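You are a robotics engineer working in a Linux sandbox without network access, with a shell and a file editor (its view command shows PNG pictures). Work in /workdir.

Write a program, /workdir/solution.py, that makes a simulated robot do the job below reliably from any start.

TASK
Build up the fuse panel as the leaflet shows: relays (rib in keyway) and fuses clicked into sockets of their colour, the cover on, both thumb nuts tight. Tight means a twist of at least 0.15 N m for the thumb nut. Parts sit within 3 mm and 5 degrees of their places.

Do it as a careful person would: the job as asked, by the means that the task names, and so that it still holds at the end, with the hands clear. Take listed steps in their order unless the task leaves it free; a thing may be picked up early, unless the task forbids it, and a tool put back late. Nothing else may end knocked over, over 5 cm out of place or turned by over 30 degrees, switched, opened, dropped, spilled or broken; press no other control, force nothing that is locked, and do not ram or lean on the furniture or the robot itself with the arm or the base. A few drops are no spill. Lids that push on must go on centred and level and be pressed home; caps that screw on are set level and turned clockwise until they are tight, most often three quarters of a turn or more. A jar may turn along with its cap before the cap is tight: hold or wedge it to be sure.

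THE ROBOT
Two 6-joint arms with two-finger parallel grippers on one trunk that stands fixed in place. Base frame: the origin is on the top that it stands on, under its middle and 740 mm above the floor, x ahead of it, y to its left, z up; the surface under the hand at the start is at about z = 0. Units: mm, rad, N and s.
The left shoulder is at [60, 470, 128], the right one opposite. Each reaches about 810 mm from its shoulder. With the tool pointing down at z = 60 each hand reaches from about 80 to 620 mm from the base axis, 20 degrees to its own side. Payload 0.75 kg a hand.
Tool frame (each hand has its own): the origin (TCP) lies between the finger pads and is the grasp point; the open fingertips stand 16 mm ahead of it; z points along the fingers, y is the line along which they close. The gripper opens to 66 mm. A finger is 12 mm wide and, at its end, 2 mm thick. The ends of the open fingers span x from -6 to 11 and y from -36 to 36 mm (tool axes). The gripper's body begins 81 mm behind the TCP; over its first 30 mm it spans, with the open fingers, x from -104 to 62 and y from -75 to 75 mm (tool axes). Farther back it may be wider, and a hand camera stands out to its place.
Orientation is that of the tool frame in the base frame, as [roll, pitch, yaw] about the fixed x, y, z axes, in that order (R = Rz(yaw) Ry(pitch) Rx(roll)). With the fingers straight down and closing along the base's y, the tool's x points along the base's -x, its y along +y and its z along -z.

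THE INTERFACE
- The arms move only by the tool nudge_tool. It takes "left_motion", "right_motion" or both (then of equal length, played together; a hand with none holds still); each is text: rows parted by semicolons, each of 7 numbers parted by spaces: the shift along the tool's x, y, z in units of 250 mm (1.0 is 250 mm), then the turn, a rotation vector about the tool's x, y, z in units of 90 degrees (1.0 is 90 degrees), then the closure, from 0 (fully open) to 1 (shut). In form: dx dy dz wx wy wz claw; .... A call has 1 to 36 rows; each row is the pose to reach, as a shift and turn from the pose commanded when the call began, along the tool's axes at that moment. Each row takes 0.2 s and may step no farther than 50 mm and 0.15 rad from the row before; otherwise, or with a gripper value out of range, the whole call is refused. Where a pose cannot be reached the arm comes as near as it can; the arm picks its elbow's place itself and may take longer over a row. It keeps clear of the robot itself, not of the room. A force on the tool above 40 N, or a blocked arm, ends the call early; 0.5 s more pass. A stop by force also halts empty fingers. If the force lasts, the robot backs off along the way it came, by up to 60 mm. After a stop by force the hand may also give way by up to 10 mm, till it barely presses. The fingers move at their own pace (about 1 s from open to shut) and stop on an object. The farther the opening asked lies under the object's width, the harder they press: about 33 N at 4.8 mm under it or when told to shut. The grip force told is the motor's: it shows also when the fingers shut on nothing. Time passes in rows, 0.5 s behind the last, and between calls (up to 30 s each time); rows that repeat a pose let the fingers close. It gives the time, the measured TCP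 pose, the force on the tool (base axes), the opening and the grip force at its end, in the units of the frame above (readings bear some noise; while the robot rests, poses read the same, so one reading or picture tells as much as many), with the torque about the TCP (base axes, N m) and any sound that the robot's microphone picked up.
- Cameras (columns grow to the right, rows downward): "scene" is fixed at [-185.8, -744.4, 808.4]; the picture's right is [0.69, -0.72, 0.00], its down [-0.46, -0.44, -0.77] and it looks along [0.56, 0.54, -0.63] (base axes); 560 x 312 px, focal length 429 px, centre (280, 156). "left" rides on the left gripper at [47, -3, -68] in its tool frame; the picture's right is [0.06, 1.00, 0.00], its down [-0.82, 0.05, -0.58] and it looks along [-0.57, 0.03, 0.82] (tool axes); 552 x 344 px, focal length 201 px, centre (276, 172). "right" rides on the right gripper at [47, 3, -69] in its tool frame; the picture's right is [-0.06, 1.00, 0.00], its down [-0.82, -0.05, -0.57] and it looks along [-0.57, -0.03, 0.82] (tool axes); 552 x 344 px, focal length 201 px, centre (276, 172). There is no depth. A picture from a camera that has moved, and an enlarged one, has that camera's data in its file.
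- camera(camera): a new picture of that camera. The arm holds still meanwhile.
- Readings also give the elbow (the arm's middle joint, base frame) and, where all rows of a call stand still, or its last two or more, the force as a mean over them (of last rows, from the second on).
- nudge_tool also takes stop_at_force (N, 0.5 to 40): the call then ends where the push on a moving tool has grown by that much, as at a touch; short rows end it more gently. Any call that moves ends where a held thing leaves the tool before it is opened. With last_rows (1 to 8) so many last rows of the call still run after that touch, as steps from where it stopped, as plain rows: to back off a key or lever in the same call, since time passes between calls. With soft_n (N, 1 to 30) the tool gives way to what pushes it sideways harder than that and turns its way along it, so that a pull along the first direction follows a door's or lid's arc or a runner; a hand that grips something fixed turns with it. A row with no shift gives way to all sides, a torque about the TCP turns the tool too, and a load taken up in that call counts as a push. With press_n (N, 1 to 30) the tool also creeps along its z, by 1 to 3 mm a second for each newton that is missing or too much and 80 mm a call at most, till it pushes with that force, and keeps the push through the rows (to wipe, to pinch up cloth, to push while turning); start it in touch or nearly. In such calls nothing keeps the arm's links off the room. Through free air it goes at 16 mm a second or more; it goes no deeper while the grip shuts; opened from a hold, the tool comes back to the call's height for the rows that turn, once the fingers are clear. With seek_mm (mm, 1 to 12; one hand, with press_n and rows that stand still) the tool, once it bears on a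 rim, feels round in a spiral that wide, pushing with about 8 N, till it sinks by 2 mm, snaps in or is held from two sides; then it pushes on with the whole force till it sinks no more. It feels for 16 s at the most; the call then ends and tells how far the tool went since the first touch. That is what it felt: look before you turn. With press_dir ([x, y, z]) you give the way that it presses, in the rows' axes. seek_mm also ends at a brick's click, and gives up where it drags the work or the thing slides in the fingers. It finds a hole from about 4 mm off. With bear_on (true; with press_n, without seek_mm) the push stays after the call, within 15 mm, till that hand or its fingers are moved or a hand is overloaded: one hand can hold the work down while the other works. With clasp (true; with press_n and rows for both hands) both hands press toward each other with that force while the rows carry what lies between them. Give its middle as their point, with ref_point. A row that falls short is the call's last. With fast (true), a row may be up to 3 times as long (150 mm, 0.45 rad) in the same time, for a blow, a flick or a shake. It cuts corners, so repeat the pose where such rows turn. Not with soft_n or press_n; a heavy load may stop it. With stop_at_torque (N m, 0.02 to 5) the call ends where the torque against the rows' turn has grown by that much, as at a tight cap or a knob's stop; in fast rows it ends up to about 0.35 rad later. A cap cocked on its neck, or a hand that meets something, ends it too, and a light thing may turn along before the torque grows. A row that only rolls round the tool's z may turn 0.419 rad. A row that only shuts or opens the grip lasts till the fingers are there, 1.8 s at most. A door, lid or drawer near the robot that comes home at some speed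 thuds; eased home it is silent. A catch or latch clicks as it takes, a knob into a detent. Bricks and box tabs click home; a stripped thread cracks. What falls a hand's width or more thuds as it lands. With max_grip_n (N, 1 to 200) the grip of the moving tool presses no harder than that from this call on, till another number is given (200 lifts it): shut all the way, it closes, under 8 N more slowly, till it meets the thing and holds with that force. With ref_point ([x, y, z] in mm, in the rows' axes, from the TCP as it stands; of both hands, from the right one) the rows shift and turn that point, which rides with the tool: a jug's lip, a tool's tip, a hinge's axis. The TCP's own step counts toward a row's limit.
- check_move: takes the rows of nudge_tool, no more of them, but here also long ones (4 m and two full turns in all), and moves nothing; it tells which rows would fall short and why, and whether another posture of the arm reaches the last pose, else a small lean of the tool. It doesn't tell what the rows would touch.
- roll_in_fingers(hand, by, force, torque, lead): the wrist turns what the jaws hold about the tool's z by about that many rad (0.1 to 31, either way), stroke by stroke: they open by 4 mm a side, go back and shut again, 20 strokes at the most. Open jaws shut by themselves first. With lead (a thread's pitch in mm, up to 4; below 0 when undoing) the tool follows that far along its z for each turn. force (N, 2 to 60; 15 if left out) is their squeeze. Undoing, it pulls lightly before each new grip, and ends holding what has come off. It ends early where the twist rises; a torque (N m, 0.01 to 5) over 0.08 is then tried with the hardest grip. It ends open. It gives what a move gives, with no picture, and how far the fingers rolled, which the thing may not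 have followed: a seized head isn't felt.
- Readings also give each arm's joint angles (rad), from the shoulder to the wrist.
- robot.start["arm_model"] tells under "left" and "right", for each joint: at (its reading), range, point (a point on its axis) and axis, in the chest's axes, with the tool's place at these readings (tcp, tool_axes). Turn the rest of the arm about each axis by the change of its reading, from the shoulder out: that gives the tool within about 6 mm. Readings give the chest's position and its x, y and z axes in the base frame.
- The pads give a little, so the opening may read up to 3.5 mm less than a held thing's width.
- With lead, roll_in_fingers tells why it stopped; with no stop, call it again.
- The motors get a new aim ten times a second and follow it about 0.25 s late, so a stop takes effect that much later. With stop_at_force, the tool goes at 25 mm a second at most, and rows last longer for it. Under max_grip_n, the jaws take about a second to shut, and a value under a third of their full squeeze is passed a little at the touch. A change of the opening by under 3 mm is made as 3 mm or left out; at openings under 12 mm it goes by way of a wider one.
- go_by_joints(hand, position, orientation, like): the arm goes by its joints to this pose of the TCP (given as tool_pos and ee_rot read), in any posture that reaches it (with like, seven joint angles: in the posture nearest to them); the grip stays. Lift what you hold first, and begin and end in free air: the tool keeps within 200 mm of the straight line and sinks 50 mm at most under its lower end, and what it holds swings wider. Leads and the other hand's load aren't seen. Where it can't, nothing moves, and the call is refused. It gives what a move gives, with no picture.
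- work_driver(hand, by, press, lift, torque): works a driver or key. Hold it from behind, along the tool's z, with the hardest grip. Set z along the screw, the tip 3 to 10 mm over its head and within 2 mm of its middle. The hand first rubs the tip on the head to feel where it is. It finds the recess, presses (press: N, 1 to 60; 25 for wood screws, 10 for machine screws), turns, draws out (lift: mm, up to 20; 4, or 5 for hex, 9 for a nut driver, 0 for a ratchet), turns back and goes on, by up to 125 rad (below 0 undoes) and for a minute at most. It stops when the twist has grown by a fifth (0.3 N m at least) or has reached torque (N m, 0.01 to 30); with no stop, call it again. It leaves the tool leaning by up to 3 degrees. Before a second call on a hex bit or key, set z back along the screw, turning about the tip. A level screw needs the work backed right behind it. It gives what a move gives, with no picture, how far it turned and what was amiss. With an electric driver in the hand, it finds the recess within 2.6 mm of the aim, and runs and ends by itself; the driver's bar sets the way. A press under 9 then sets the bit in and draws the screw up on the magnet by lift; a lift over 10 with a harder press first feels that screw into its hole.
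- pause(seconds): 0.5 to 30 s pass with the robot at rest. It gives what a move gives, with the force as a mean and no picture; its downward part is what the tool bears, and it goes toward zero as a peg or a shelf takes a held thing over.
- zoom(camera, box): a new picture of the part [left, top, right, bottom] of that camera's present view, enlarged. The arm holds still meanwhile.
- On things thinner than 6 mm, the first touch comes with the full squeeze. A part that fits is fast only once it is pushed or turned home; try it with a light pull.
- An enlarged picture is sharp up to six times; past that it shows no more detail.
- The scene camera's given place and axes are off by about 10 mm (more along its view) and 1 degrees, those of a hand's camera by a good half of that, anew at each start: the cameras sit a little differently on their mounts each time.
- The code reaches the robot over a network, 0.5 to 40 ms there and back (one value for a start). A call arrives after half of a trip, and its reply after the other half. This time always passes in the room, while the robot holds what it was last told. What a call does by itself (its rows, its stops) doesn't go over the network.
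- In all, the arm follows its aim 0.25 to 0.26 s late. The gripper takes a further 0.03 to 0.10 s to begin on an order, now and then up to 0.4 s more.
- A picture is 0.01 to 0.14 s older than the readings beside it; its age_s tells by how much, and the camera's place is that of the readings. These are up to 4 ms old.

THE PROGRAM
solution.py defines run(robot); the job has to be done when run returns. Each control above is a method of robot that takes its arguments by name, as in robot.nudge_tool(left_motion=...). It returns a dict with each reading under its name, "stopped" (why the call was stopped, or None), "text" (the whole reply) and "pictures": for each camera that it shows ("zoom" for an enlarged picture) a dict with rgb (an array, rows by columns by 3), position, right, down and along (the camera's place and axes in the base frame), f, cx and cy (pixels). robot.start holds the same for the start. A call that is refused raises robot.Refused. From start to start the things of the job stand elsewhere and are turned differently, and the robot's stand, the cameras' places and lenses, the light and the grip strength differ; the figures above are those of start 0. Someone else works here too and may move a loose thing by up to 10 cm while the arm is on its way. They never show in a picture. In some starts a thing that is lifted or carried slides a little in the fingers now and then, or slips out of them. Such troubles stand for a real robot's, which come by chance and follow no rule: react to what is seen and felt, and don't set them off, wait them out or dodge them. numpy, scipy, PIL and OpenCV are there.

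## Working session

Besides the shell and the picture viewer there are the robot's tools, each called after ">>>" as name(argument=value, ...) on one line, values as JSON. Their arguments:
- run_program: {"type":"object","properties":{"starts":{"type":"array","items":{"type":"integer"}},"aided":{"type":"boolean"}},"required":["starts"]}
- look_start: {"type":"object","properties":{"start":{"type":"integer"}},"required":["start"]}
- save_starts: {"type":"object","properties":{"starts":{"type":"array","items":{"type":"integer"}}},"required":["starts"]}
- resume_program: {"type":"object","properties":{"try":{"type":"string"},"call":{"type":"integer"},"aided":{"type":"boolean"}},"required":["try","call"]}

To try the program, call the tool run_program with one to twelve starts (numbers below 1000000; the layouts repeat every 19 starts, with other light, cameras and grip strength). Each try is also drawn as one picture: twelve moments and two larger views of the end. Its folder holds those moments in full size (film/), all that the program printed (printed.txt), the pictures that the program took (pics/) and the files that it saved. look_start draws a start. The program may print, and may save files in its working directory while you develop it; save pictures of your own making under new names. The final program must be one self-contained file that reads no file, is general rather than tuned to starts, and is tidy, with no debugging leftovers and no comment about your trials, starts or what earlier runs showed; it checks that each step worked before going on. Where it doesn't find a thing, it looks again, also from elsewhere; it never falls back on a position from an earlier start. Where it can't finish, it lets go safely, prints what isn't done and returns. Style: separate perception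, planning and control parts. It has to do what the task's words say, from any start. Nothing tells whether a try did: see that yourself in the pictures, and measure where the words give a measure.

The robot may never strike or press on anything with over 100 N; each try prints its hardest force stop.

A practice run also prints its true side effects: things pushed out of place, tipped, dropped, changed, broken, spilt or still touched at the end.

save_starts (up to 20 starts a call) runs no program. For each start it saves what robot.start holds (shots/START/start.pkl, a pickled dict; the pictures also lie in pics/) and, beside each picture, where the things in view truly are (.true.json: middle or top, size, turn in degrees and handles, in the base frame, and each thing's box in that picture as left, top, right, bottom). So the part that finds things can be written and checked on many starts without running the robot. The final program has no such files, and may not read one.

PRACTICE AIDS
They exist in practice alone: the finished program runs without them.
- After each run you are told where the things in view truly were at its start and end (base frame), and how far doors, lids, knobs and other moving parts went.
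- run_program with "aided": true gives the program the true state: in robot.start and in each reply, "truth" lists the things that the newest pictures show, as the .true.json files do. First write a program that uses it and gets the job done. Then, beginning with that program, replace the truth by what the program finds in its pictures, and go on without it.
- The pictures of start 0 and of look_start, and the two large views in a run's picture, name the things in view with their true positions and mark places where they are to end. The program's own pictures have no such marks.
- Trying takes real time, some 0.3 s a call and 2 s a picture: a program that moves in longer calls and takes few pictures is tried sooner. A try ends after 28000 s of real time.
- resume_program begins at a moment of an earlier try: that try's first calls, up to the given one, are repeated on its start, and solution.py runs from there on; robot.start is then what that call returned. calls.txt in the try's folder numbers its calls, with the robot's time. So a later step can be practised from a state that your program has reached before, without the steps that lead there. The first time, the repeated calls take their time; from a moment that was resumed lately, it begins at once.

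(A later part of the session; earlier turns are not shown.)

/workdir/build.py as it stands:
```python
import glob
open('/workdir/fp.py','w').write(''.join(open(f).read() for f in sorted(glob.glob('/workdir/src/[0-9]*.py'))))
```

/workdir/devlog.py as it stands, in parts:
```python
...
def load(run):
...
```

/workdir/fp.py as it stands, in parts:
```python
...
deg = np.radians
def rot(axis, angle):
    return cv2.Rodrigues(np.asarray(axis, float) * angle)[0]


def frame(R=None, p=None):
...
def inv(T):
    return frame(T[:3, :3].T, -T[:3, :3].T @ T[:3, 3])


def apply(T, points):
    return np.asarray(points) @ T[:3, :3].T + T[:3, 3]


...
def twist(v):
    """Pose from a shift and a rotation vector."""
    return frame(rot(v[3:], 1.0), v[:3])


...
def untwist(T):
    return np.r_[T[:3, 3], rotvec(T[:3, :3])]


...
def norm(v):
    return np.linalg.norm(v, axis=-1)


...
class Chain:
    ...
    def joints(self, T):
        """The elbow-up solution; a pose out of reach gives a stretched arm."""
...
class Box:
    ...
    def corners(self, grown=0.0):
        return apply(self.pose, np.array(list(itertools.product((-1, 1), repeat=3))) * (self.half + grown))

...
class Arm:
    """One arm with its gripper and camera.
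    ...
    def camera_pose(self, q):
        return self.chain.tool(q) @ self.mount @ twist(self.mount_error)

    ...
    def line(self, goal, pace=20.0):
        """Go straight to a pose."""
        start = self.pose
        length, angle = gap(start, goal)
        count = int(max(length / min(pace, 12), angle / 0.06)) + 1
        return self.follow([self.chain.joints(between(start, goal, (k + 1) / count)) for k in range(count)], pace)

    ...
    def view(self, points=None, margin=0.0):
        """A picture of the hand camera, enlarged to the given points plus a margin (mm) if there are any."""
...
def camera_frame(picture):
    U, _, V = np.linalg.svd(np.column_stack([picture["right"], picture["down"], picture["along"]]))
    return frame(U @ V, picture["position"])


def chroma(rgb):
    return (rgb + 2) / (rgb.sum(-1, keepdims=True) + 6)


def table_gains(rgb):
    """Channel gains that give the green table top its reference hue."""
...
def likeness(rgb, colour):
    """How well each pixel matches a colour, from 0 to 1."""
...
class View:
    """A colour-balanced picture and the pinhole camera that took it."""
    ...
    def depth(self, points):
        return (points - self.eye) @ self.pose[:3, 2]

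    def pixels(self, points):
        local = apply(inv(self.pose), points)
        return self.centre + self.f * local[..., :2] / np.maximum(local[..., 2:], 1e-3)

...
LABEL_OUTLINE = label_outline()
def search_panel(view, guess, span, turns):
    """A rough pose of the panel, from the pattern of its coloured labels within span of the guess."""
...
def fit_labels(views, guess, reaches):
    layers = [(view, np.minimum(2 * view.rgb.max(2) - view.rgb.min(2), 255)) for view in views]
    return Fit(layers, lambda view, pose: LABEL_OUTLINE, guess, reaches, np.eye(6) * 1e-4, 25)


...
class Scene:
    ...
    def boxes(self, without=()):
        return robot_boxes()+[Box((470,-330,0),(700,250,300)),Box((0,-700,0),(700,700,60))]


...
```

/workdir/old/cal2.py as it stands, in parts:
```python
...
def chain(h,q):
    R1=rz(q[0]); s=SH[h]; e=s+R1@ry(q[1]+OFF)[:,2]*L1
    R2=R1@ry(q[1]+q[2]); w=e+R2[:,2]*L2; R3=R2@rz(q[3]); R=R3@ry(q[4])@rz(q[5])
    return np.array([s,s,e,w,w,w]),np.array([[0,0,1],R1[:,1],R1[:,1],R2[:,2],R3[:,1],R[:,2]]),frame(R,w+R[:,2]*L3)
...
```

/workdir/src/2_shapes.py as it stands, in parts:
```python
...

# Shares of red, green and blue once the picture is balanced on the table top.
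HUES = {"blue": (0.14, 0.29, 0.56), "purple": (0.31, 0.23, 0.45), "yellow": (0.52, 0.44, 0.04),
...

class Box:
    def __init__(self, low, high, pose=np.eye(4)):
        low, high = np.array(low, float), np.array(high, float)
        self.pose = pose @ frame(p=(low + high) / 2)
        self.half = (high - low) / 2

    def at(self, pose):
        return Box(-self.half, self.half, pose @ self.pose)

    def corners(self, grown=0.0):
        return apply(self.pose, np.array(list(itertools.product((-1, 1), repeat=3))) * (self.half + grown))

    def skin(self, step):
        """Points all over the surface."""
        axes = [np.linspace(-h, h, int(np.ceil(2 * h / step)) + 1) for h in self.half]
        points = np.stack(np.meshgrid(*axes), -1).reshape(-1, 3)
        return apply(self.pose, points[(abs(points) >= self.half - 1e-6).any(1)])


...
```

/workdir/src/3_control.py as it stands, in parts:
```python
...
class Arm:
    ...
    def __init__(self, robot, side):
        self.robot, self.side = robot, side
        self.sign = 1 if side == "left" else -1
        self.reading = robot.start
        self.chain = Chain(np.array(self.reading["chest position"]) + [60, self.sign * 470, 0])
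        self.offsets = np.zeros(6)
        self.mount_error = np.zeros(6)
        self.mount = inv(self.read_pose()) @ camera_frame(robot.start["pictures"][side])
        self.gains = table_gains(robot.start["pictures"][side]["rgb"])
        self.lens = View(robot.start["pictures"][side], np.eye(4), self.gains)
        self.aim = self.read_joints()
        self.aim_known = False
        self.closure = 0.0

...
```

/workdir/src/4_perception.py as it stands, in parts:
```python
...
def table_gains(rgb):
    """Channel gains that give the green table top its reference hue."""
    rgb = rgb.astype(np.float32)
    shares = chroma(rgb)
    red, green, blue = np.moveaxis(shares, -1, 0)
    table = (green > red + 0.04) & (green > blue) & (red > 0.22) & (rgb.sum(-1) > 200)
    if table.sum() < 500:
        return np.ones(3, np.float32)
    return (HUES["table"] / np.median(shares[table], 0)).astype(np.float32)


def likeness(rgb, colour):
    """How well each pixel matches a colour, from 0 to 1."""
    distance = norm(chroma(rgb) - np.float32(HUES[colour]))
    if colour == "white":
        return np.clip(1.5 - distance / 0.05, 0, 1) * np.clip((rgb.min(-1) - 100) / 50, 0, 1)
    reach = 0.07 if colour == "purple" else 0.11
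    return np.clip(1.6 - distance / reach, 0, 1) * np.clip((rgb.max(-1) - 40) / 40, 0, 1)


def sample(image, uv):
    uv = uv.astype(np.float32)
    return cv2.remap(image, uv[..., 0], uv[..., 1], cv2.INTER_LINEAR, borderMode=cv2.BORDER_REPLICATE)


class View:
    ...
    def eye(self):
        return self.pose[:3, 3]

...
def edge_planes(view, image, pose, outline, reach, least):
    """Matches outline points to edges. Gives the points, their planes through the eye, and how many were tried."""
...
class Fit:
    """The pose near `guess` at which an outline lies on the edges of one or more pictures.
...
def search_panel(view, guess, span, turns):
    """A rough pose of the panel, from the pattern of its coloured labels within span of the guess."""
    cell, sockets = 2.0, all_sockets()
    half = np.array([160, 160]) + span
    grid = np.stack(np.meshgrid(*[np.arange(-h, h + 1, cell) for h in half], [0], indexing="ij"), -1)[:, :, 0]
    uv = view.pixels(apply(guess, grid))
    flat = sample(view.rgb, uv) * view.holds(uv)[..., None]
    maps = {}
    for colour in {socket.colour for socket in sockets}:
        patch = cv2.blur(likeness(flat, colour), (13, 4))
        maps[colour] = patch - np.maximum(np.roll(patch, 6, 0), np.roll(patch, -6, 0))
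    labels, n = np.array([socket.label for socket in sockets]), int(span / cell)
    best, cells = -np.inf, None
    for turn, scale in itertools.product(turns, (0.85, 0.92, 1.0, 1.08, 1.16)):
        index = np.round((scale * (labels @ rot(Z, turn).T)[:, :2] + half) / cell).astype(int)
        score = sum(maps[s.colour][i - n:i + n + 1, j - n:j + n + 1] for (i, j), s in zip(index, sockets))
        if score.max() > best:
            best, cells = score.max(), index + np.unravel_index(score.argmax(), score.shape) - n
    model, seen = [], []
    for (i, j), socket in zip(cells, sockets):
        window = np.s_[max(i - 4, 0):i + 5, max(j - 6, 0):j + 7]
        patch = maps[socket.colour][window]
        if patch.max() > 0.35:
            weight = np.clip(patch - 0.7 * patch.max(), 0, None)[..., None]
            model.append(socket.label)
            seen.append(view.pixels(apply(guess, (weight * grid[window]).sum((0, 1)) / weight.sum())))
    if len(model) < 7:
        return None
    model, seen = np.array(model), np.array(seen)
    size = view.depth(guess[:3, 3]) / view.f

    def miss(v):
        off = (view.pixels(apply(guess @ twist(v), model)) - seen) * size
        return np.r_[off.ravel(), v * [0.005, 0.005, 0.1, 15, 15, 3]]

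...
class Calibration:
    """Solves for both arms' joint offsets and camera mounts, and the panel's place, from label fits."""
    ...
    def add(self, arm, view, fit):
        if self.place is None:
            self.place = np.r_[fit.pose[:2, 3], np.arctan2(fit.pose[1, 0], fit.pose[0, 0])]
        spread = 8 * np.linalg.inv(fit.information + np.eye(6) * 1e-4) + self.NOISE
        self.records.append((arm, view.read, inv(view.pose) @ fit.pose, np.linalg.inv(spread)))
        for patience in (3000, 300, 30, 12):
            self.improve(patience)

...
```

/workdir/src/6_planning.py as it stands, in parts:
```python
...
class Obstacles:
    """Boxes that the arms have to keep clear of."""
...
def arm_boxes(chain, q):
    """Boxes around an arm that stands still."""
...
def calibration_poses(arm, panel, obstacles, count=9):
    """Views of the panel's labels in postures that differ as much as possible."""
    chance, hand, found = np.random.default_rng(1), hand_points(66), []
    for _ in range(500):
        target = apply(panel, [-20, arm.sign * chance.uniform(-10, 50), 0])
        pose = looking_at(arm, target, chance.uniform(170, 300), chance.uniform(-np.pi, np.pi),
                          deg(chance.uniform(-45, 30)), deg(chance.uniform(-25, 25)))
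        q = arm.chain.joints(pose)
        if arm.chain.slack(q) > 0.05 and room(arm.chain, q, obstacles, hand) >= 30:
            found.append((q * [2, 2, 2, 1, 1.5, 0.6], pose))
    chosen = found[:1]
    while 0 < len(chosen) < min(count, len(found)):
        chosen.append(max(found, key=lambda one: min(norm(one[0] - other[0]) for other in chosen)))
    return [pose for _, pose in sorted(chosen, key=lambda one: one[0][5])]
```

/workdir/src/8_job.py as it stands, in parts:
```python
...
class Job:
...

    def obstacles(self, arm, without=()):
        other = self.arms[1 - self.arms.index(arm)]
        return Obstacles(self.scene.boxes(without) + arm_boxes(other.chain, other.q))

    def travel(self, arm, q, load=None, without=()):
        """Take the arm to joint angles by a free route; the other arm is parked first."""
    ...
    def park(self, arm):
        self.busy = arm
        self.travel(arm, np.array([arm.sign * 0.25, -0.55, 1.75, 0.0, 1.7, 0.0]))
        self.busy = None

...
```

View /workdir/tmp/g.png

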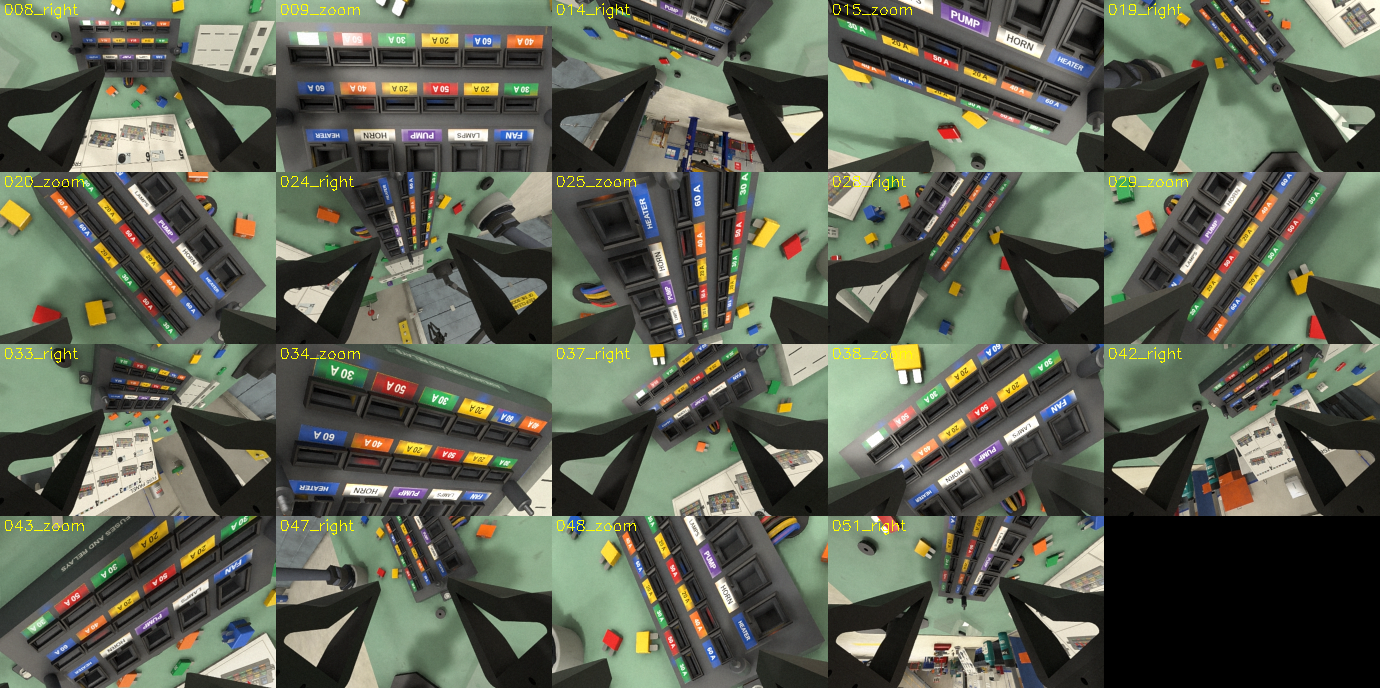

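```bash
cd /workdir; python3 - <<'E'
s=open('/workdir/src/8_job.py').read()
s=s.replace('''    def obstacles(self, arm, without=()):
        other = self.arms[1 - self.arms.index(arm)]
        return Obstacles(self.scene.boxes(without) + arm_boxes(other.chain, other.q))
''','''    def obstacles(self, arm, without=()):
        """What the arm has to keep clear of, once the other one is parked."""
        other = self.arms[1 - self.arms.index(arm)]
        return Obstacles(self.scene.boxes(without) + arm_boxes(other.chain, other.home if other is self.busy else other.q))
''')
s=s.replace("self.travel(arm, np.array([arm.sign * 0.25, -0.55, 1.75, 0.0, 1.7, 0.0]))","self.travel(arm, arm.home)")
open('/workdir/src/8_job.py','w').write(s)
s=open('/workdir/src/3_control.py').read()
s=s.replace("        self.offsets = np.zeros(6)\n","        self.home = np.array([self.sign * 0.25, -0.55, 1.75, 0.0, 1.7, 0.0])\n        self.offsets = np.zeros(6)\n")
open('/workdir/src/3_control.py','w').write(s)
s=open('/workdir/src/6_planning.py').read()
s=s.replace("deg(chance.uniform(-45, 30)), deg(chance.uniform(-25, 25)))","deg(chance.uniform(-35, 28)), deg(chance.uniform(-22, 22)))")
open('/workdir/src/6_planning.py','w').write(s)
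E
python3 build.py
```

```text
(no output)
```

>>> run_program(starts=[0,9,15], aided=true)

```text
start 0: the program ran to its end; ended at 211 s after 213 calls; force stops 0; side effects: none; picture: runs/011_start0/film.png
truly, at the start (base frame, mm): panel cover middle [345.0, -480.0, 29.0], turned 135.0 degrees; blue relay middle [440.0, 61.0, 14.0], turned -157.0 degrees; white relay middle [333.0, 409.0, 14.0], turned -95.0 degrees; purple relay middle [432.0, 435.0, 14.0], turned 84.0 degrees; white relay middle [546.0, 190.0, 14.0], turned -4.0 degrees; blue relay middle [569.0, 351.0, 14.0], turned 121.0 degrees; yellow blade fuse middle [421.0, 130.0, 5.0], turned 63.0 degrees; red blade fuse middle [489.0, 251.0, 5.0], turned -48.0 degrees; yellow blade fuse middle [168.0, -71.0, 5.0], turned -118.0 degrees; orange blade fuse middle [402.0, -1.0, 5.0], turned -36.0 degrees; blue blade fuse middle [124.0, 177.0, 5.0], turned 108.0 degrees; orange blade fuse middle [407.0, -103.0, 5.0], turned -48.0 degrees; blue blade fuse middle [268.0, 113.0, 9.0], turned -178.0 degrees; yellow blade fuse middle [162.0, 84.0, 5.0], turned 104.0 degrees; green blade fuse middle [162.0, 301.0, 5.0], turned 10.0 degrees; red blade fuse middle [108.0, -37.0, 5.0], turned 121.0 degrees
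truly, at the end (base frame, mm): panel cover middle [345.0, -480.0, 29.0], turned 135.0 degrees; blue relay middle [440.0, 61.0, 14.0], turned -157.0 degrees; white relay middle [333.0, 409.0, 14.0], turned -95.0 degrees; purple relay middle [432.0, 435.0, 14.0], turned 84.0 degrees; white relay middle [546.0, 190.0, 14.0], turned -4.0 degrees; blue relay middle [569.0, 351.0, 14.0], turned 121.0 degrees; green blade fuse middle [462.0, -21.0, 5.0], turned -45.0 degrees; yellow blade fuse middle [421.0, 130.0, 5.0], turned 63.0 degrees; red blade fuse middle [489.0, 251.0, 5.0], turned -48.0 degrees; yellow blade fuse middle [168.0, -71.0, 5.0], turned -118.0 degrees; orange blade fuse middle [402.0, -1.0, 5.0], turned -36.0 degrees; blue blade fuse middle [124.0, 177.0, 5.0], turned 108.0 degrees; blue blade fuse middle [268.0, 113.0, 9.0], turned -178.0 degrees; yellow blade fuse middle [162.0, 84.0, 5.0], turned 104.0 degrees; green blade fuse middle [162.0, 301.0, 5.0], turned 10.0 degrees; red blade fuse middle [108.0, -37.0, 5.0], turned 121.0 degrees
cal 13 [279.5 -49.   -0.6] 84.9 59.67690992355347
[-19.1   1.9  -0.1  49.  -32.6 -27. ] [-2.5  2.6  0.9  9.9 -0.2 -2.7]
[-37.1  -1.1  -6.7  79.7  10.  -50.7] [-0.2  5.6 -3.7  7.9  8.3  0.3]
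16 15 161.70965337753296

start 9: the program crashed; ended at 91 s after 73 calls; force stops 0; side effects: none; picture: runs/011_start9/film.png
truly, at the start (base frame, mm): panel cover middle [291.0, -469.0, 29.0], turned 63.0 degrees; blue relay middle [449.0, 222.0, 14.0], turned -26.0 degrees; white relay middle [525.0, 373.0, 14.0], turned -33.0 degrees; purple relay middle [426.0, 309.0, 27.0], turned -90.0 degrees; white relay middle [156.0, 237.0, 14.0], turned 143.0 degrees; blue relay middle [168.0, 148.0, 14.0], turned 125.0 degrees; green blade fuse middle [417.0, 140.0, 5.0], turned -96.0 degrees; yellow blade fuse middle [299.0, 395.0, 5.0], turned 38.0 degrees; red blade fuse middle [544.0, 194.0, 5.0], turned -144.0 degrees; yellow blade fuse middle [427.0, 52.0, 5.0], turned -25.0 degrees; orange blade fuse middle [121.0, 303.0, 5.0], turned 120.0 degrees; blue blade fuse middle [299.0, 108.0, 8.0], turned -168.0 degrees; orange blade fuse middle [418.0, -9.0, 5.0], turned 159.0 degrees; blue blade fuse middle [355.0, 120.0, 5.0], turned -177.0 degrees; yellow blade fuse middle [396.0, -74.0, 6.0], turned -62.0 degrees; green blade fuse middle [390.0, 414.0, 5.0], turned 139.0 degrees
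truly, at the end (base frame, mm): panel cover middle [291.0, -469.0, 29.0], turned 63.0 degrees; blue relay middle [449.0, 222.0, 14.0], turned -26.0 degrees; white relay middle [525.0, 373.0, 14.0], turned -33.0 degrees; purple relay middle [426.0, 309.0, 27.0], turned -90.0 degrees; white relay middle [156.0, 237.0, 14.0], turned 143.0 degrees; blue relay middle [168.0, 148.0, 14.0], turned 125.0 degrees; green blade fuse middle [417.0, 140.0, 5.0], turned -96.0 degrees; yellow blade fuse middle [299.0, 395.0, 5.0], turned 38.0 degrees; red blade fuse middle [544.0, 194.0, 5.0], turned -144.0 degrees; yellow blade fuse middle [427.0, 52.0, 5.0], turned -25.0 degrees; orange blade fuse middle [121.0, 303.0, 5.0], turned 120.0 degrees; orange blade fuse middle [418.0, -9.0, 5.0], turned 159.0 degrees; blue blade fuse middle [355.0, 120.0, 5.0], turned -177.0 degrees; yellow blade fuse middle [396.0, -74.0, 6.0], turned -62.0 degrees; green blade fuse middle [390.0, 414.0, 5.0], turned 139.0 degrees; red blade fuse middle [150.0, 29.0, 5.0], turned 161.0 degrees
Traceback (most recent call last):
  File "solution.py", line 8, in run
    job=Job(robot); job.calibrate(); L,R=job.arms
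                    ~~~~~~~~~~~~~^^
  File "/workdir/fp.py", line 865, in calibrate
    raise Trouble(f"the {arm.side} camera could not be calibrated")
fp.Trouble: the left camera could not be calibrated

start 15: the program ran to its end; ended at 204 s after 217 calls; force stops 0; side effects: none; picture: runs/011_start15/film.png
truly, at the start (base frame, mm): panel cover middle [456.0, -461.0, 29.0], turned 26.0 degrees; blue relay middle [87.0, -35.0, 14.0], turned -137.0 degrees; white relay middle [414.0, 221.0, 14.0], turned 130.0 degrees; purple relay middle [248.0, 447.0, 14.0], turned -152.0 degrees; white relay middle [530.0, 200.0, 14.0], turned -15.0 degrees; blue relay middle [92.0, 331.0, 14.0], turned 162.0 degrees; green blade fuse middle [120.0, 186.0, 5.0], turned 33.0 degrees; yellow blade fuse middle [309.0, 109.0, 5.0], turned -65.0 degrees; red blade fuse middle [421.0, -114.0, 5.0], turned 146.0 degrees; yellow blade fuse middle [452.0, 92.0, 5.0], turned -105.0 degrees; orange blade fuse middle [442.0, 162.0, 5.0], turned 15.0 degrees; blue blade fuse middle [47.0, 244.0, 5.0], turned -23.0 degrees; orange blade fuse middle [76.0, 39.0, 5.0], turned -16.0 degrees; blue blade fuse middle [181.0, -96.0, 5.0], turned 173.0 degrees; yellow blade fuse middle [156.0, 26.0, 5.0], turned 133.0 degrees; green blade fuse middle [253.0, 141.0, 25.0], turned 90.0 degrees
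truly, at the end (base frame, mm): panel cover middle [456.0, -461.0, 29.0], turned 26.0 degrees; blue relay middle [87.0, -35.0, 14.0], turned -137.0 degrees; white relay middle [414.0, 221.0, 14.0], turned 130.0 degrees; purple relay middle [248.0, 447.0, 14.0], turned -152.0 degrees; white relay middle [530.0, 200.0, 14.0], turned -15.0 degrees; blue relay middle [92.0, 331.0, 14.0], turned 162.0 degrees; green blade fuse middle [120.0, 186.0, 5.0], turned 33.0 degrees; yellow blade fuse middle [309.0, 109.0, 5.0], turned -65.0 degrees; red blade fuse middle [421.0, -114.0, 5.0], turned 146.0 degrees; yellow blade fuse middle [452.0, 92.0, 5.0], turned -105.0 degrees; orange blade fuse middle [442.0, 162.0, 5.0], turned 15.0 degrees; blue blade fuse middle [47.0, 244.0, 5.0], turned -23.0 degrees; orange blade fuse middle [76.0, 39.0, 5.0], turned -16.0 degrees; blue blade fuse middle [181.0, -96.0, 5.0], turned 173.0 degrees; yellow blade fuse middle [156.0, 26.0, 5.0], turned 133.0 degrees; green blade fuse middle [253.0, 141.0, 25.0], turned 90.0 degrees
cal 13 [272.3 -45.9   1.5] 84.0 61.639466285705566
[13.3 16.  -4.6  9.3 51.1 51.6] [  4.6 -10.1   5.9   4.2  -3.    2.8]
[ 51.    3.8  -0.1 -66.9 -50.9 -10.5] [ -2.9   6.4 -15.7   7.4   1.5   0.4]
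16 16 163.49837565422058
```

```bash
cd /workdir; cat > dev.py <<'E'
from fp import *
import json,glob,pickle,sys,os,time
np.set_printoptions(suppress=True,linewidth=200,precision=2,legacy='1.25')
def pic(path):
    d=json.load(open(path[:-4]+'.json')); d['rgb']=cv2.imread(path)[:,:,::-1]; return d
def bgr(view,scale=1,gamma=1):
    im=(255*np.clip(view.rgb[:,:,::-1].astype(np.float32)/255,0,1)**gamma).astype(np.uint8)
    return cv2.resize(im,None,fx=scale,fy=scale,interpolation=cv2.INTER_CUBIC if scale>1 else cv2.INTER_AREA)
def dots(im,view,P,col=(0,255,255),r=1):
    s=im.shape[1]/view.size[0]
    for u in (view.pixels(np.atleast_2d(P))+.5)*s-.5:
        if abs(u).max()<5000: cv2.circle(im,tuple(int(v*16) for v in u),int(16*r),col,-1,cv2.LINE_AA,4)
    return im
def wire(im,view,box,col=(0,255,255)):
    s=im.shape[1]/view.size[0]; C=box.corners()
    if view.depth(C).min()<5: return im
    u=(((view.pixels(C)+.5)*s-.5)*16).astype(int)
    for i in range(8):
        for b in (1,2,4):
            if not i&b: cv2.line(im,tuple(map(int,u[i])),tuple(map(int,u[i|b])),col,1,cv2.LINE_AA,4)
    return im
def text(im,s,y=14): cv2.putText(im,s,(3,y),0,.45,(0,0,0),3); cv2.putText(im,s,(3,y),0,.45,(0,255,255),1); return im
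def sheet(ims,cols,out='/workdir/tmp/g.png'):
    H=max(i.shape[0] for i in ims);W=max(i.shape[1] for i in ims)
    ims=[cv2.copyMakeBorder(i,0,H-i.shape[0],0,W-i.shape[1],cv2.BORDER_CONSTANT) for i in ims]
    while len(ims)%cols: ims.append(np.zeros_like(ims[0]))
    cv2.imwrite(out,np.vstack([np.hstack(ims[i:i+cols]) for i in range(0,len(ims),cols)]))
def data(run,s):
    d=pickle.load(open(f'/workdir/runs/{run:03d}_start{s}/data.pkl','rb'))
    for v in [v for vs in d['survey'] for v in vs]+[v for t,vs in d['close'] for v in vs]: v.rgb=v.rgb.astype(np.float32)
    return d
E
cat > t1.py <<'E'
from dev import *
fs=sorted(glob.glob('runs/011_start9/pics/*.png')); ims=[]
g={h:table_gains(pic(f'runs/011_start9/pics/000_{h}.png')['rgb']) for h in ('left','right')}; print(g)
for i,f in enumerate(fs[3:],3):
    if 'zoom' in f: continue
    h='left' if 'left' in f else 'right'; p=pic(f); w=View(p,camera_frame(p),g[h])
    t=time.time(); T=search_panel(w,frame(p=[280,-45,34]),60,deg(np.arange(-9,10,3))); t=time.time()-t
    if T is None or i+1==len(fs) or 'zoom' not in fs[i+1]: ims.append(text(bgr(w,.6),'none %s'%(T is None))); continue
    p=pic(fs[i+1]); z=View(p,camera_frame(p),g[h]); fit=fit_labels([z],T,(4,3,1.5,1,.6))
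    im=bgr(z,.6); dots(im,z,apply(T,LABEL_OUTLINE[0]),(255,0,255),.4); ims.append(text(im,'%d %.2f %.2fs'%(fit.matched,fit.share,t)))
sheet(ims,5)
E
python3 t1.py
```

```text
{'left': array([0.99, 1.03, 0.97], dtype=float32), 'right': array([0.98, 1.05, 0.96], dtype=float32)}
```

View /workdir/tmp/g.png

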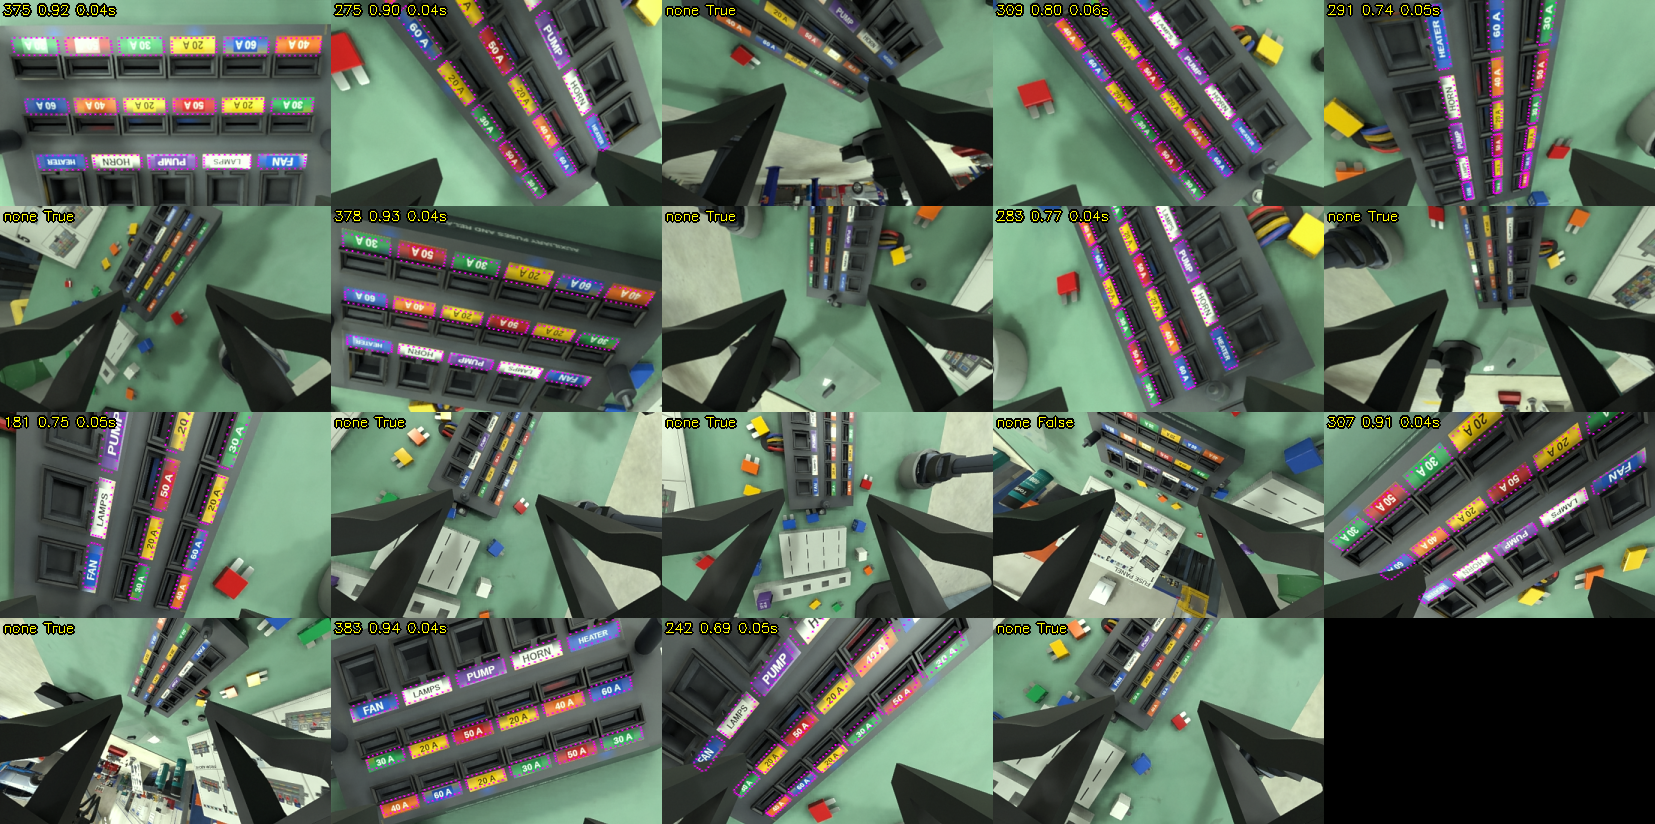

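```bash
cd /workdir; cat > t1.py <<'E'
from dev import *
ims=[]
for s in (0,15):
    d=data(11,s)
    for t,vs in d['close']:
        im=bgr(vs[1],.5); dots(im,vs[1],t['centre'],r=2); ims.append(text(im,'%s %d'%(t['name'],t['yaw'])))
sheet(ims[:30],6)
E
python3 t1.py
```

```text
(no output)
```

View /workdir/tmp/g.png

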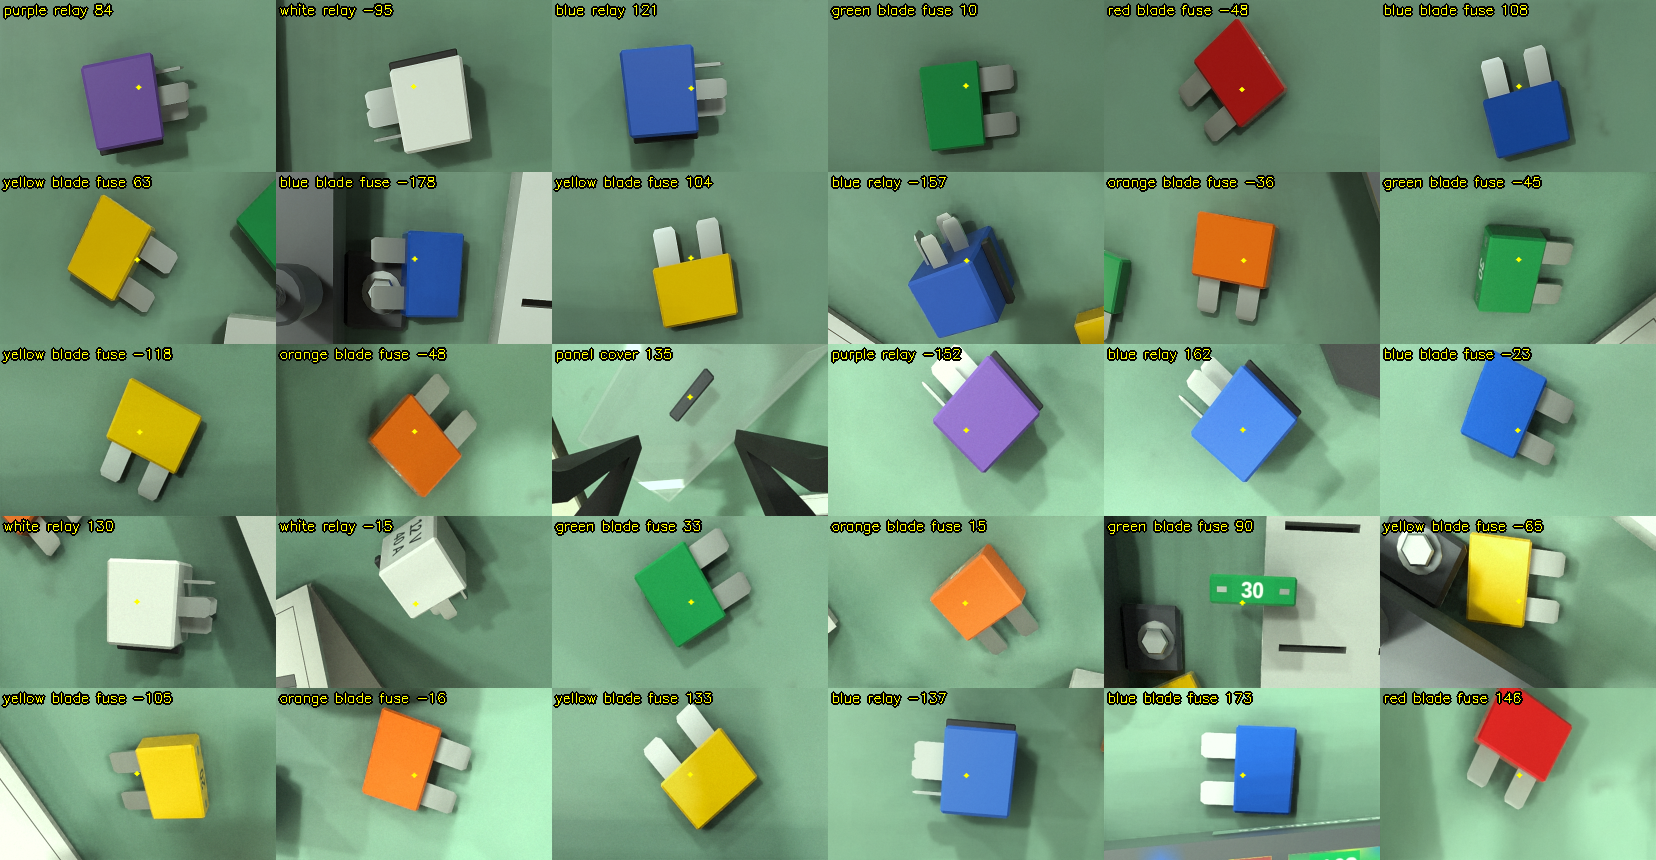

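```bash
cd /workdir; cat > t1.py <<'E'
from dev import *
U=np.array([[1,-1,0],[1,1,-2]])/np.sqrt([[2],[6]])
W=np.array([.33,.35,.32])
import collections
S=collections.defaultdict(list)
for s in (0,15):
    d=data(11,s)
    for t,vs in d['close']:
        if 'cover' in t['name']: continue
        v=vs[1]; col=t['name'].split()[0]; c=(chroma(v.rgb)-W)@U.T
        m=likeness(v.rgb,col)>.5; m=cv2.erode(m.astype(np.uint8),np.ones((9,9)))>0; m[:, :150]=0; m[:,400:]=0
        tb=np.median(c[:,:60].reshape(-1,2),0); S['table'].append((np.degrees(np.arctan2(tb[1],tb[0])),norm(tb),np.median(v.rgb[:,:60].mean(-1))))
        if m.sum()>100:
            k=np.median(c[m],0); S[col].append((np.degrees(np.arctan2(k[1],k[0])),norm(k),np.median(v.rgb[m].mean(-1))))
for k,v in S.items(): print(k,' '.join('%.0f/%.0f/%.0f'%(a,b*1000,c) for a,b,c in v))
ims=[]
for s,h in ((0,'left'),(0,'right'),(2,'left'),(29,'right')):
    f=sorted(glob.glob(f'runs/008_start{s}/pics/*_{h}.png'))[3]; im=cv2.imread(f)[110:230,150:410]
    ims.append(cv2.resize((255*(im/255)**.6).astype(np.uint8),None,fx=3,fy=3,interpolation=cv2.INTER_CUBIC))
sheet(ims,2)
E
python3 t1.py
```

```text
table 177/48/130 173/50/94 179/56/129 178/52/118 175/57/110 180/52/122 174/58/119 -96/15/101 178/52/122 178/51/142 174/56/118 173/60/138 175/57/131 164/64/78 176/53/192 179/55/182 178/55/184 176/59/138 111/7/135 178/56/155 175/61/139 175/48/30 -124/12/82 136/4/184 177/53/139 178/53/158 175/55/172 178/55/171 167/65/118
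purple -66/157/111 -66/152/159
white -67/2/209 88/3/234 95/3/228
blue -104/262/108 -108/368/78 -107/324/93 -105/277/111 -109/240/159 -110/335/126 -109/234/143 -110/330/131
green 172/316/67 170/281/89 173/307/92 172/306/96
red 29/547/64 29/499/98
yellow 79/393/123 79/392/128 81/390/131 80/345/148 80/320/167 81/381/140
orange 53/401/116 53/400/111 52/307/147 54/331/146
```

View /workdir/tmp/g.png

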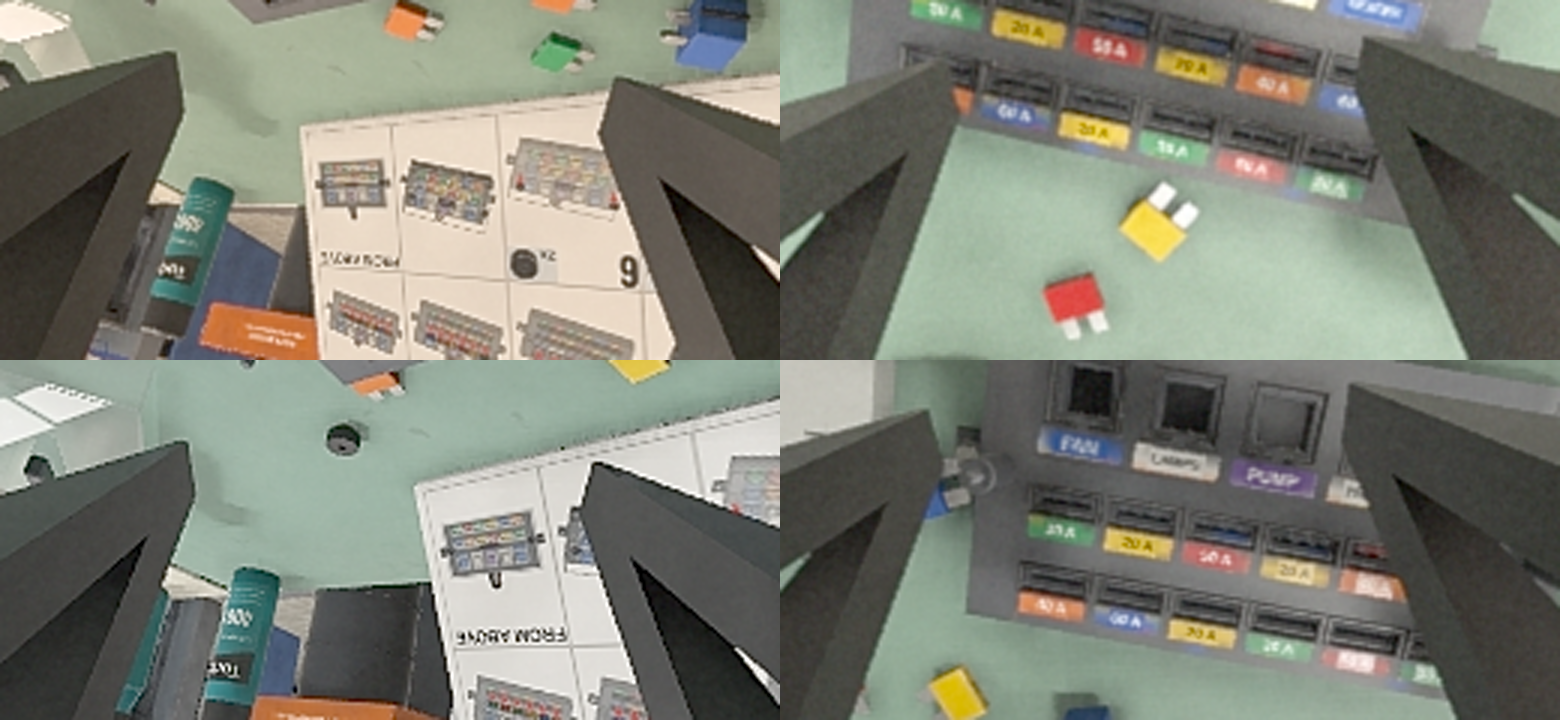

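```bash
cd /workdir; python3 - <<'E'
s=open('/workdir/src/2_shapes.py').read()
a=s.index("# Shares of red"); b=s.index("class Box")
s=s[:a]+'''# Shares of red, green and blue of the table top and of grey things in a balanced picture.
TABLE_SHARES, GREY_SHARES = np.float32([0.29, 0.395, 0.315]), np.float32([0.33, 0.35, 0.32])
# Hue (degrees), the saturation from which a pixel counts, and the tolerance of the hue (degrees).
HUES = {"blue": (-107, 0.11, 20), "purple": (-66, 0.07, 20), "yellow": (81, 0.13, 15), "orange": (53, 0.14, 13),
        "red": (29, 0.16, 13), "green": (171, 0.15, 25)}


'''+s[b:]
open('/workdir/src/2_shapes.py','w').write(s)
s=open('/workdir/src/4_perception.py').read()
s=s.replace('(HUES["table"] / np.median','(TABLE_SHARES / np.median')
a=s.index("def likeness"); b=s.index("def sample")
s=s[:a]+'''def ramp(value, zero, one):
    return np.clip((value - zero) / (one - zero), 0, 1)


def tint(rgb):
    """Hue and saturation as the angle and the length of a complex number."""
    red, green, blue = np.moveaxis(chroma(rgb) - GREY_SHARES, -1, 0)
    return (red - green) * np.float32(0.707) + (red + green - 2 * blue) * np.complex64(0.408j)


def greyness(rgb):
    """1 for grey or white pixels, 0 for the table top and for coloured ones."""
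    t = tint(rgb)
    return ramp(-t.real, 0.04, 0.018) * ramp(abs(t), 0.09, 0.05)


def likeness(rgb, colour):
    """How well each pixel matches a colour, from 0 to 1."""
    if colour == "white":
        return greyness(rgb) * ramp(rgb.min(-1), 70, 120)
    hue, least, tolerance = HUES[colour]
    t = tint(rgb) * np.complex64(np.exp(-1j * deg(hue)))
    return (ramp(t.real, 0.65 * least, 1.35 * least) * ramp(rgb.max(-1), 20, 40)
            * ramp(abs(np.angle(t, deg=True)), tolerance + 5, tolerance - 5))


'''+s[b:]
s=s.replace('''        patch = cv2.blur(likeness(flat, colour), (13, 4))
        maps[colour] = patch - np.maximum(np.roll(patch, 6, 0), np.roll(patch, -6, 0))
''','''        patch = cv2.blur(likeness(flat, colour), (13, 4))
        maps[colour] = patch - np.maximum(np.roll(patch, 6, 0), np.roll(patch, -6, 0))
''').replace("if patch.max() > 0.35:","if patch.max() > 0.2:").replace("if len(model) < 7:","if len(model) < 6:")
open('/workdir/src/4_perception.py','w').write(s)
E
python3 build.py; cat > t1.py <<'E'
from dev import *
def loadlog(d):
    out=[]
    with open(d+'/log.pkl','rb') as f:
        while True:
            try: out.append(pickle.load(f))
            except EOFError: return out
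class R: pass
OUT=[]
for s,P0 in ((0,[275,-50]),(2,[280,40]),(29,[240,-90])):
    L=loadlog(f'runs/008_start{s}'); r=R(); r.start=L[0][2]; arms={h:Arm(r,h) for h in ('left','right')}; cal=Calibration(arms.values()); wides={h:[] for h in arms}; st=[0,0,0]
    for i,(n,kw,_) in enumerate(L):
        if n!='#view': continue
        a=arms[kw['h']]; p=L[i+2][2]['pictures']['zoom']; wides[a.side].append(L[i+1][2]['pictures'][a.side])
        read=a.chain.joints(camera_frame(p)@inv(a.mount)); v=View(p,a.camera_pose(read+a.offsets),a.gains); v.read=read
        T=search_panel(v,cal.panel if cal.records else frame(p=P0+[34]),60,deg(np.arange(-9,10,3))); st[0]+=1
        if T is None: continue
        st[1]+=1; fit=fit_labels([v],T,(4,3,1.5,1,.6))
        if fit.matched<170 or fit.share<.5: continue
        st[2]+=1; cal.add(a,v,fit)
    print(s,st,cal.place*[1,1,57.3])
    for a in arms.values():
        print(a.offsets*1e3,a.mount_error*[1,1,1,1e3,1e3,1e3])
        p=dict(wides[a.side][0]); p['rgb']=np.percentile([w['rgb'] for w in wides[a.side]],70,axis=0)
        OUT.append(View(p,a.mount@twist(a.mount_error),a.gains))
pickle.dump(OUT,open('tmp/fingers.pkl','wb'))
E
time python3 t1.py
cat > t2.py <<'E'
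from dev import *
V=pickle.load(open('tmp/fingers.pkl','rb'))
def outline(g,w=33):
    A=np.array([g[0],w+g[1],g[2]]);B=np.array([g[3],w+g[4],g[5]]);A2=np.array([g[0],w+g[10],g[2]])
    da=np.array([g[6],g[7],-1]);db=np.array([g[8],g[9],-1]); rows=[]
    for s in np.linspace(2,18,9): rows+=[(A2+s*da,da,X),(B+s*db,db,-Y)]
    for s in np.linspace(.2,.8,6): rows+=[(A+s*(B-A),B-A,-Y)]
    o=[np.array(c) for c in zip(*rows)]
    return tuple(np.vstack([c,c*[1,-1,1]]) for c in o)
g0=np.array([8.5,0,16,-5.5,0,16,.2,.42,-.42,.08,2]); x=np.r_[g0,np.zeros(6)]
for reach in (4,3,2,1,.7):
    obs=[]
    for k,v in enumerate(V):
        T=frame(rot(Z,x[11+k])); o=outline(x); P=[];N=[]
        for i in range(len(o[0])):
            p,pl,_=edge_planes(v,-v.rgb.mean(2),T,tuple(c[i:i+1] for c in o),reach,10)
            if len(p): P.append(i);N.append(pl[0])
        obs.append((P,np.array(N)))
    def f(x): 
        o=outline(x)[0]; return np.r_[np.concatenate([(apply(frame(rot(Z,x[11+k])),o[P])*N[:,:3]).sum(1)+N[:,3] for k,(P,N) in enumerate(obs)]),(x[:11]-g0)*[.5,2,2,.5,2,2,10,10,10,10,.5],x[11:]*20]
    x=least_squares(f,x,loss='soft_l1',f_scale=.3).x
print(x[:11].round(3).tolist(),x[11:]*1e3,np.std(f(x)))
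ims=[]
for k,v in enumerate(V):
    fit=Fit([(v,-v.rgb.mean(2))],lambda a,b:outline(x),np.eye(4),(3,2,1,.6),np.diag([.01]*3+[1e6,1e6,100]),10)
    print(untwist(fit.pose)*[1,1,1,1e3,1e3,1e3],fit.share)
    ims.append(dots(bgr(v,2,.6),v,apply(fit.pose,outline(x)[0]))[180:500,250:850])
sheet(ims,2)
E
python3 t2.py
```

```text
0 [90, 89, 85] [278.47 -48.79  -0.44]
[-21.     1.65   1.28  49.72 -33.17 -31.31] [-2.65  2.52  0.38  8.92  0.29 -2.81]
[-34.89  -0.    -6.76  80.44  10.05 -50.62] [-0.49  5.47 -4.23  6.37  8.39  0.39]
2 [90, 89, 78] [276.65  54.42   0.71]
[ 2.89  2.36  5.37 33.94 13.74 47.81] [-2.08 -0.49 -7.01  5.72 -1.26  4.7 ]
[ -0.8    4.76  -9.66  37.55 -25.22  30.05] [  5.04   1.89 -17.21  12.42  -1.19   1.6 ]
29 [90, 70, 44] [228.16 -98.58   0.01]
[ -0.18  -4.46   2.56   9.66 -10.53  20.57] [-1.64  4.64  4.28  7.28 -1.16  1.73]
[-10.44   1.17  -4.54  29.39  -8.71  25.06] [ 2.45  8.22 -3.19  5.16  2.23  3.91]
[8.16, 0.183, 15.996, -1.997, 0.335, 16.071, 0.207, 0.421, -0.419, 0.133, 1.938] [ 2.27  0.4   2.13  2.98  2.52 -3.89] 0.31072429114496797
[-0.13 -0.4   0.36  0.04 -0.01 -4.06] 1.0
[ 0.22 -0.04 -0.42 -0.02  0.   -0.31] 1.0
[-0.92 -0.11  1.12  0.02  0.01 -1.92] 1.0
[ 0.64 -0.03 -0.33 -0.02 -0.01 -2.15] 1.0
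[ 0.07 -0.12  0.47  0.03  0.01  0.89] 1.0
[-0.15  0.21 -0.57 -0.04  0.   -0.04] 1.0
real	0m25.325s
user	0m24.928s
sys	0m0.455s
```

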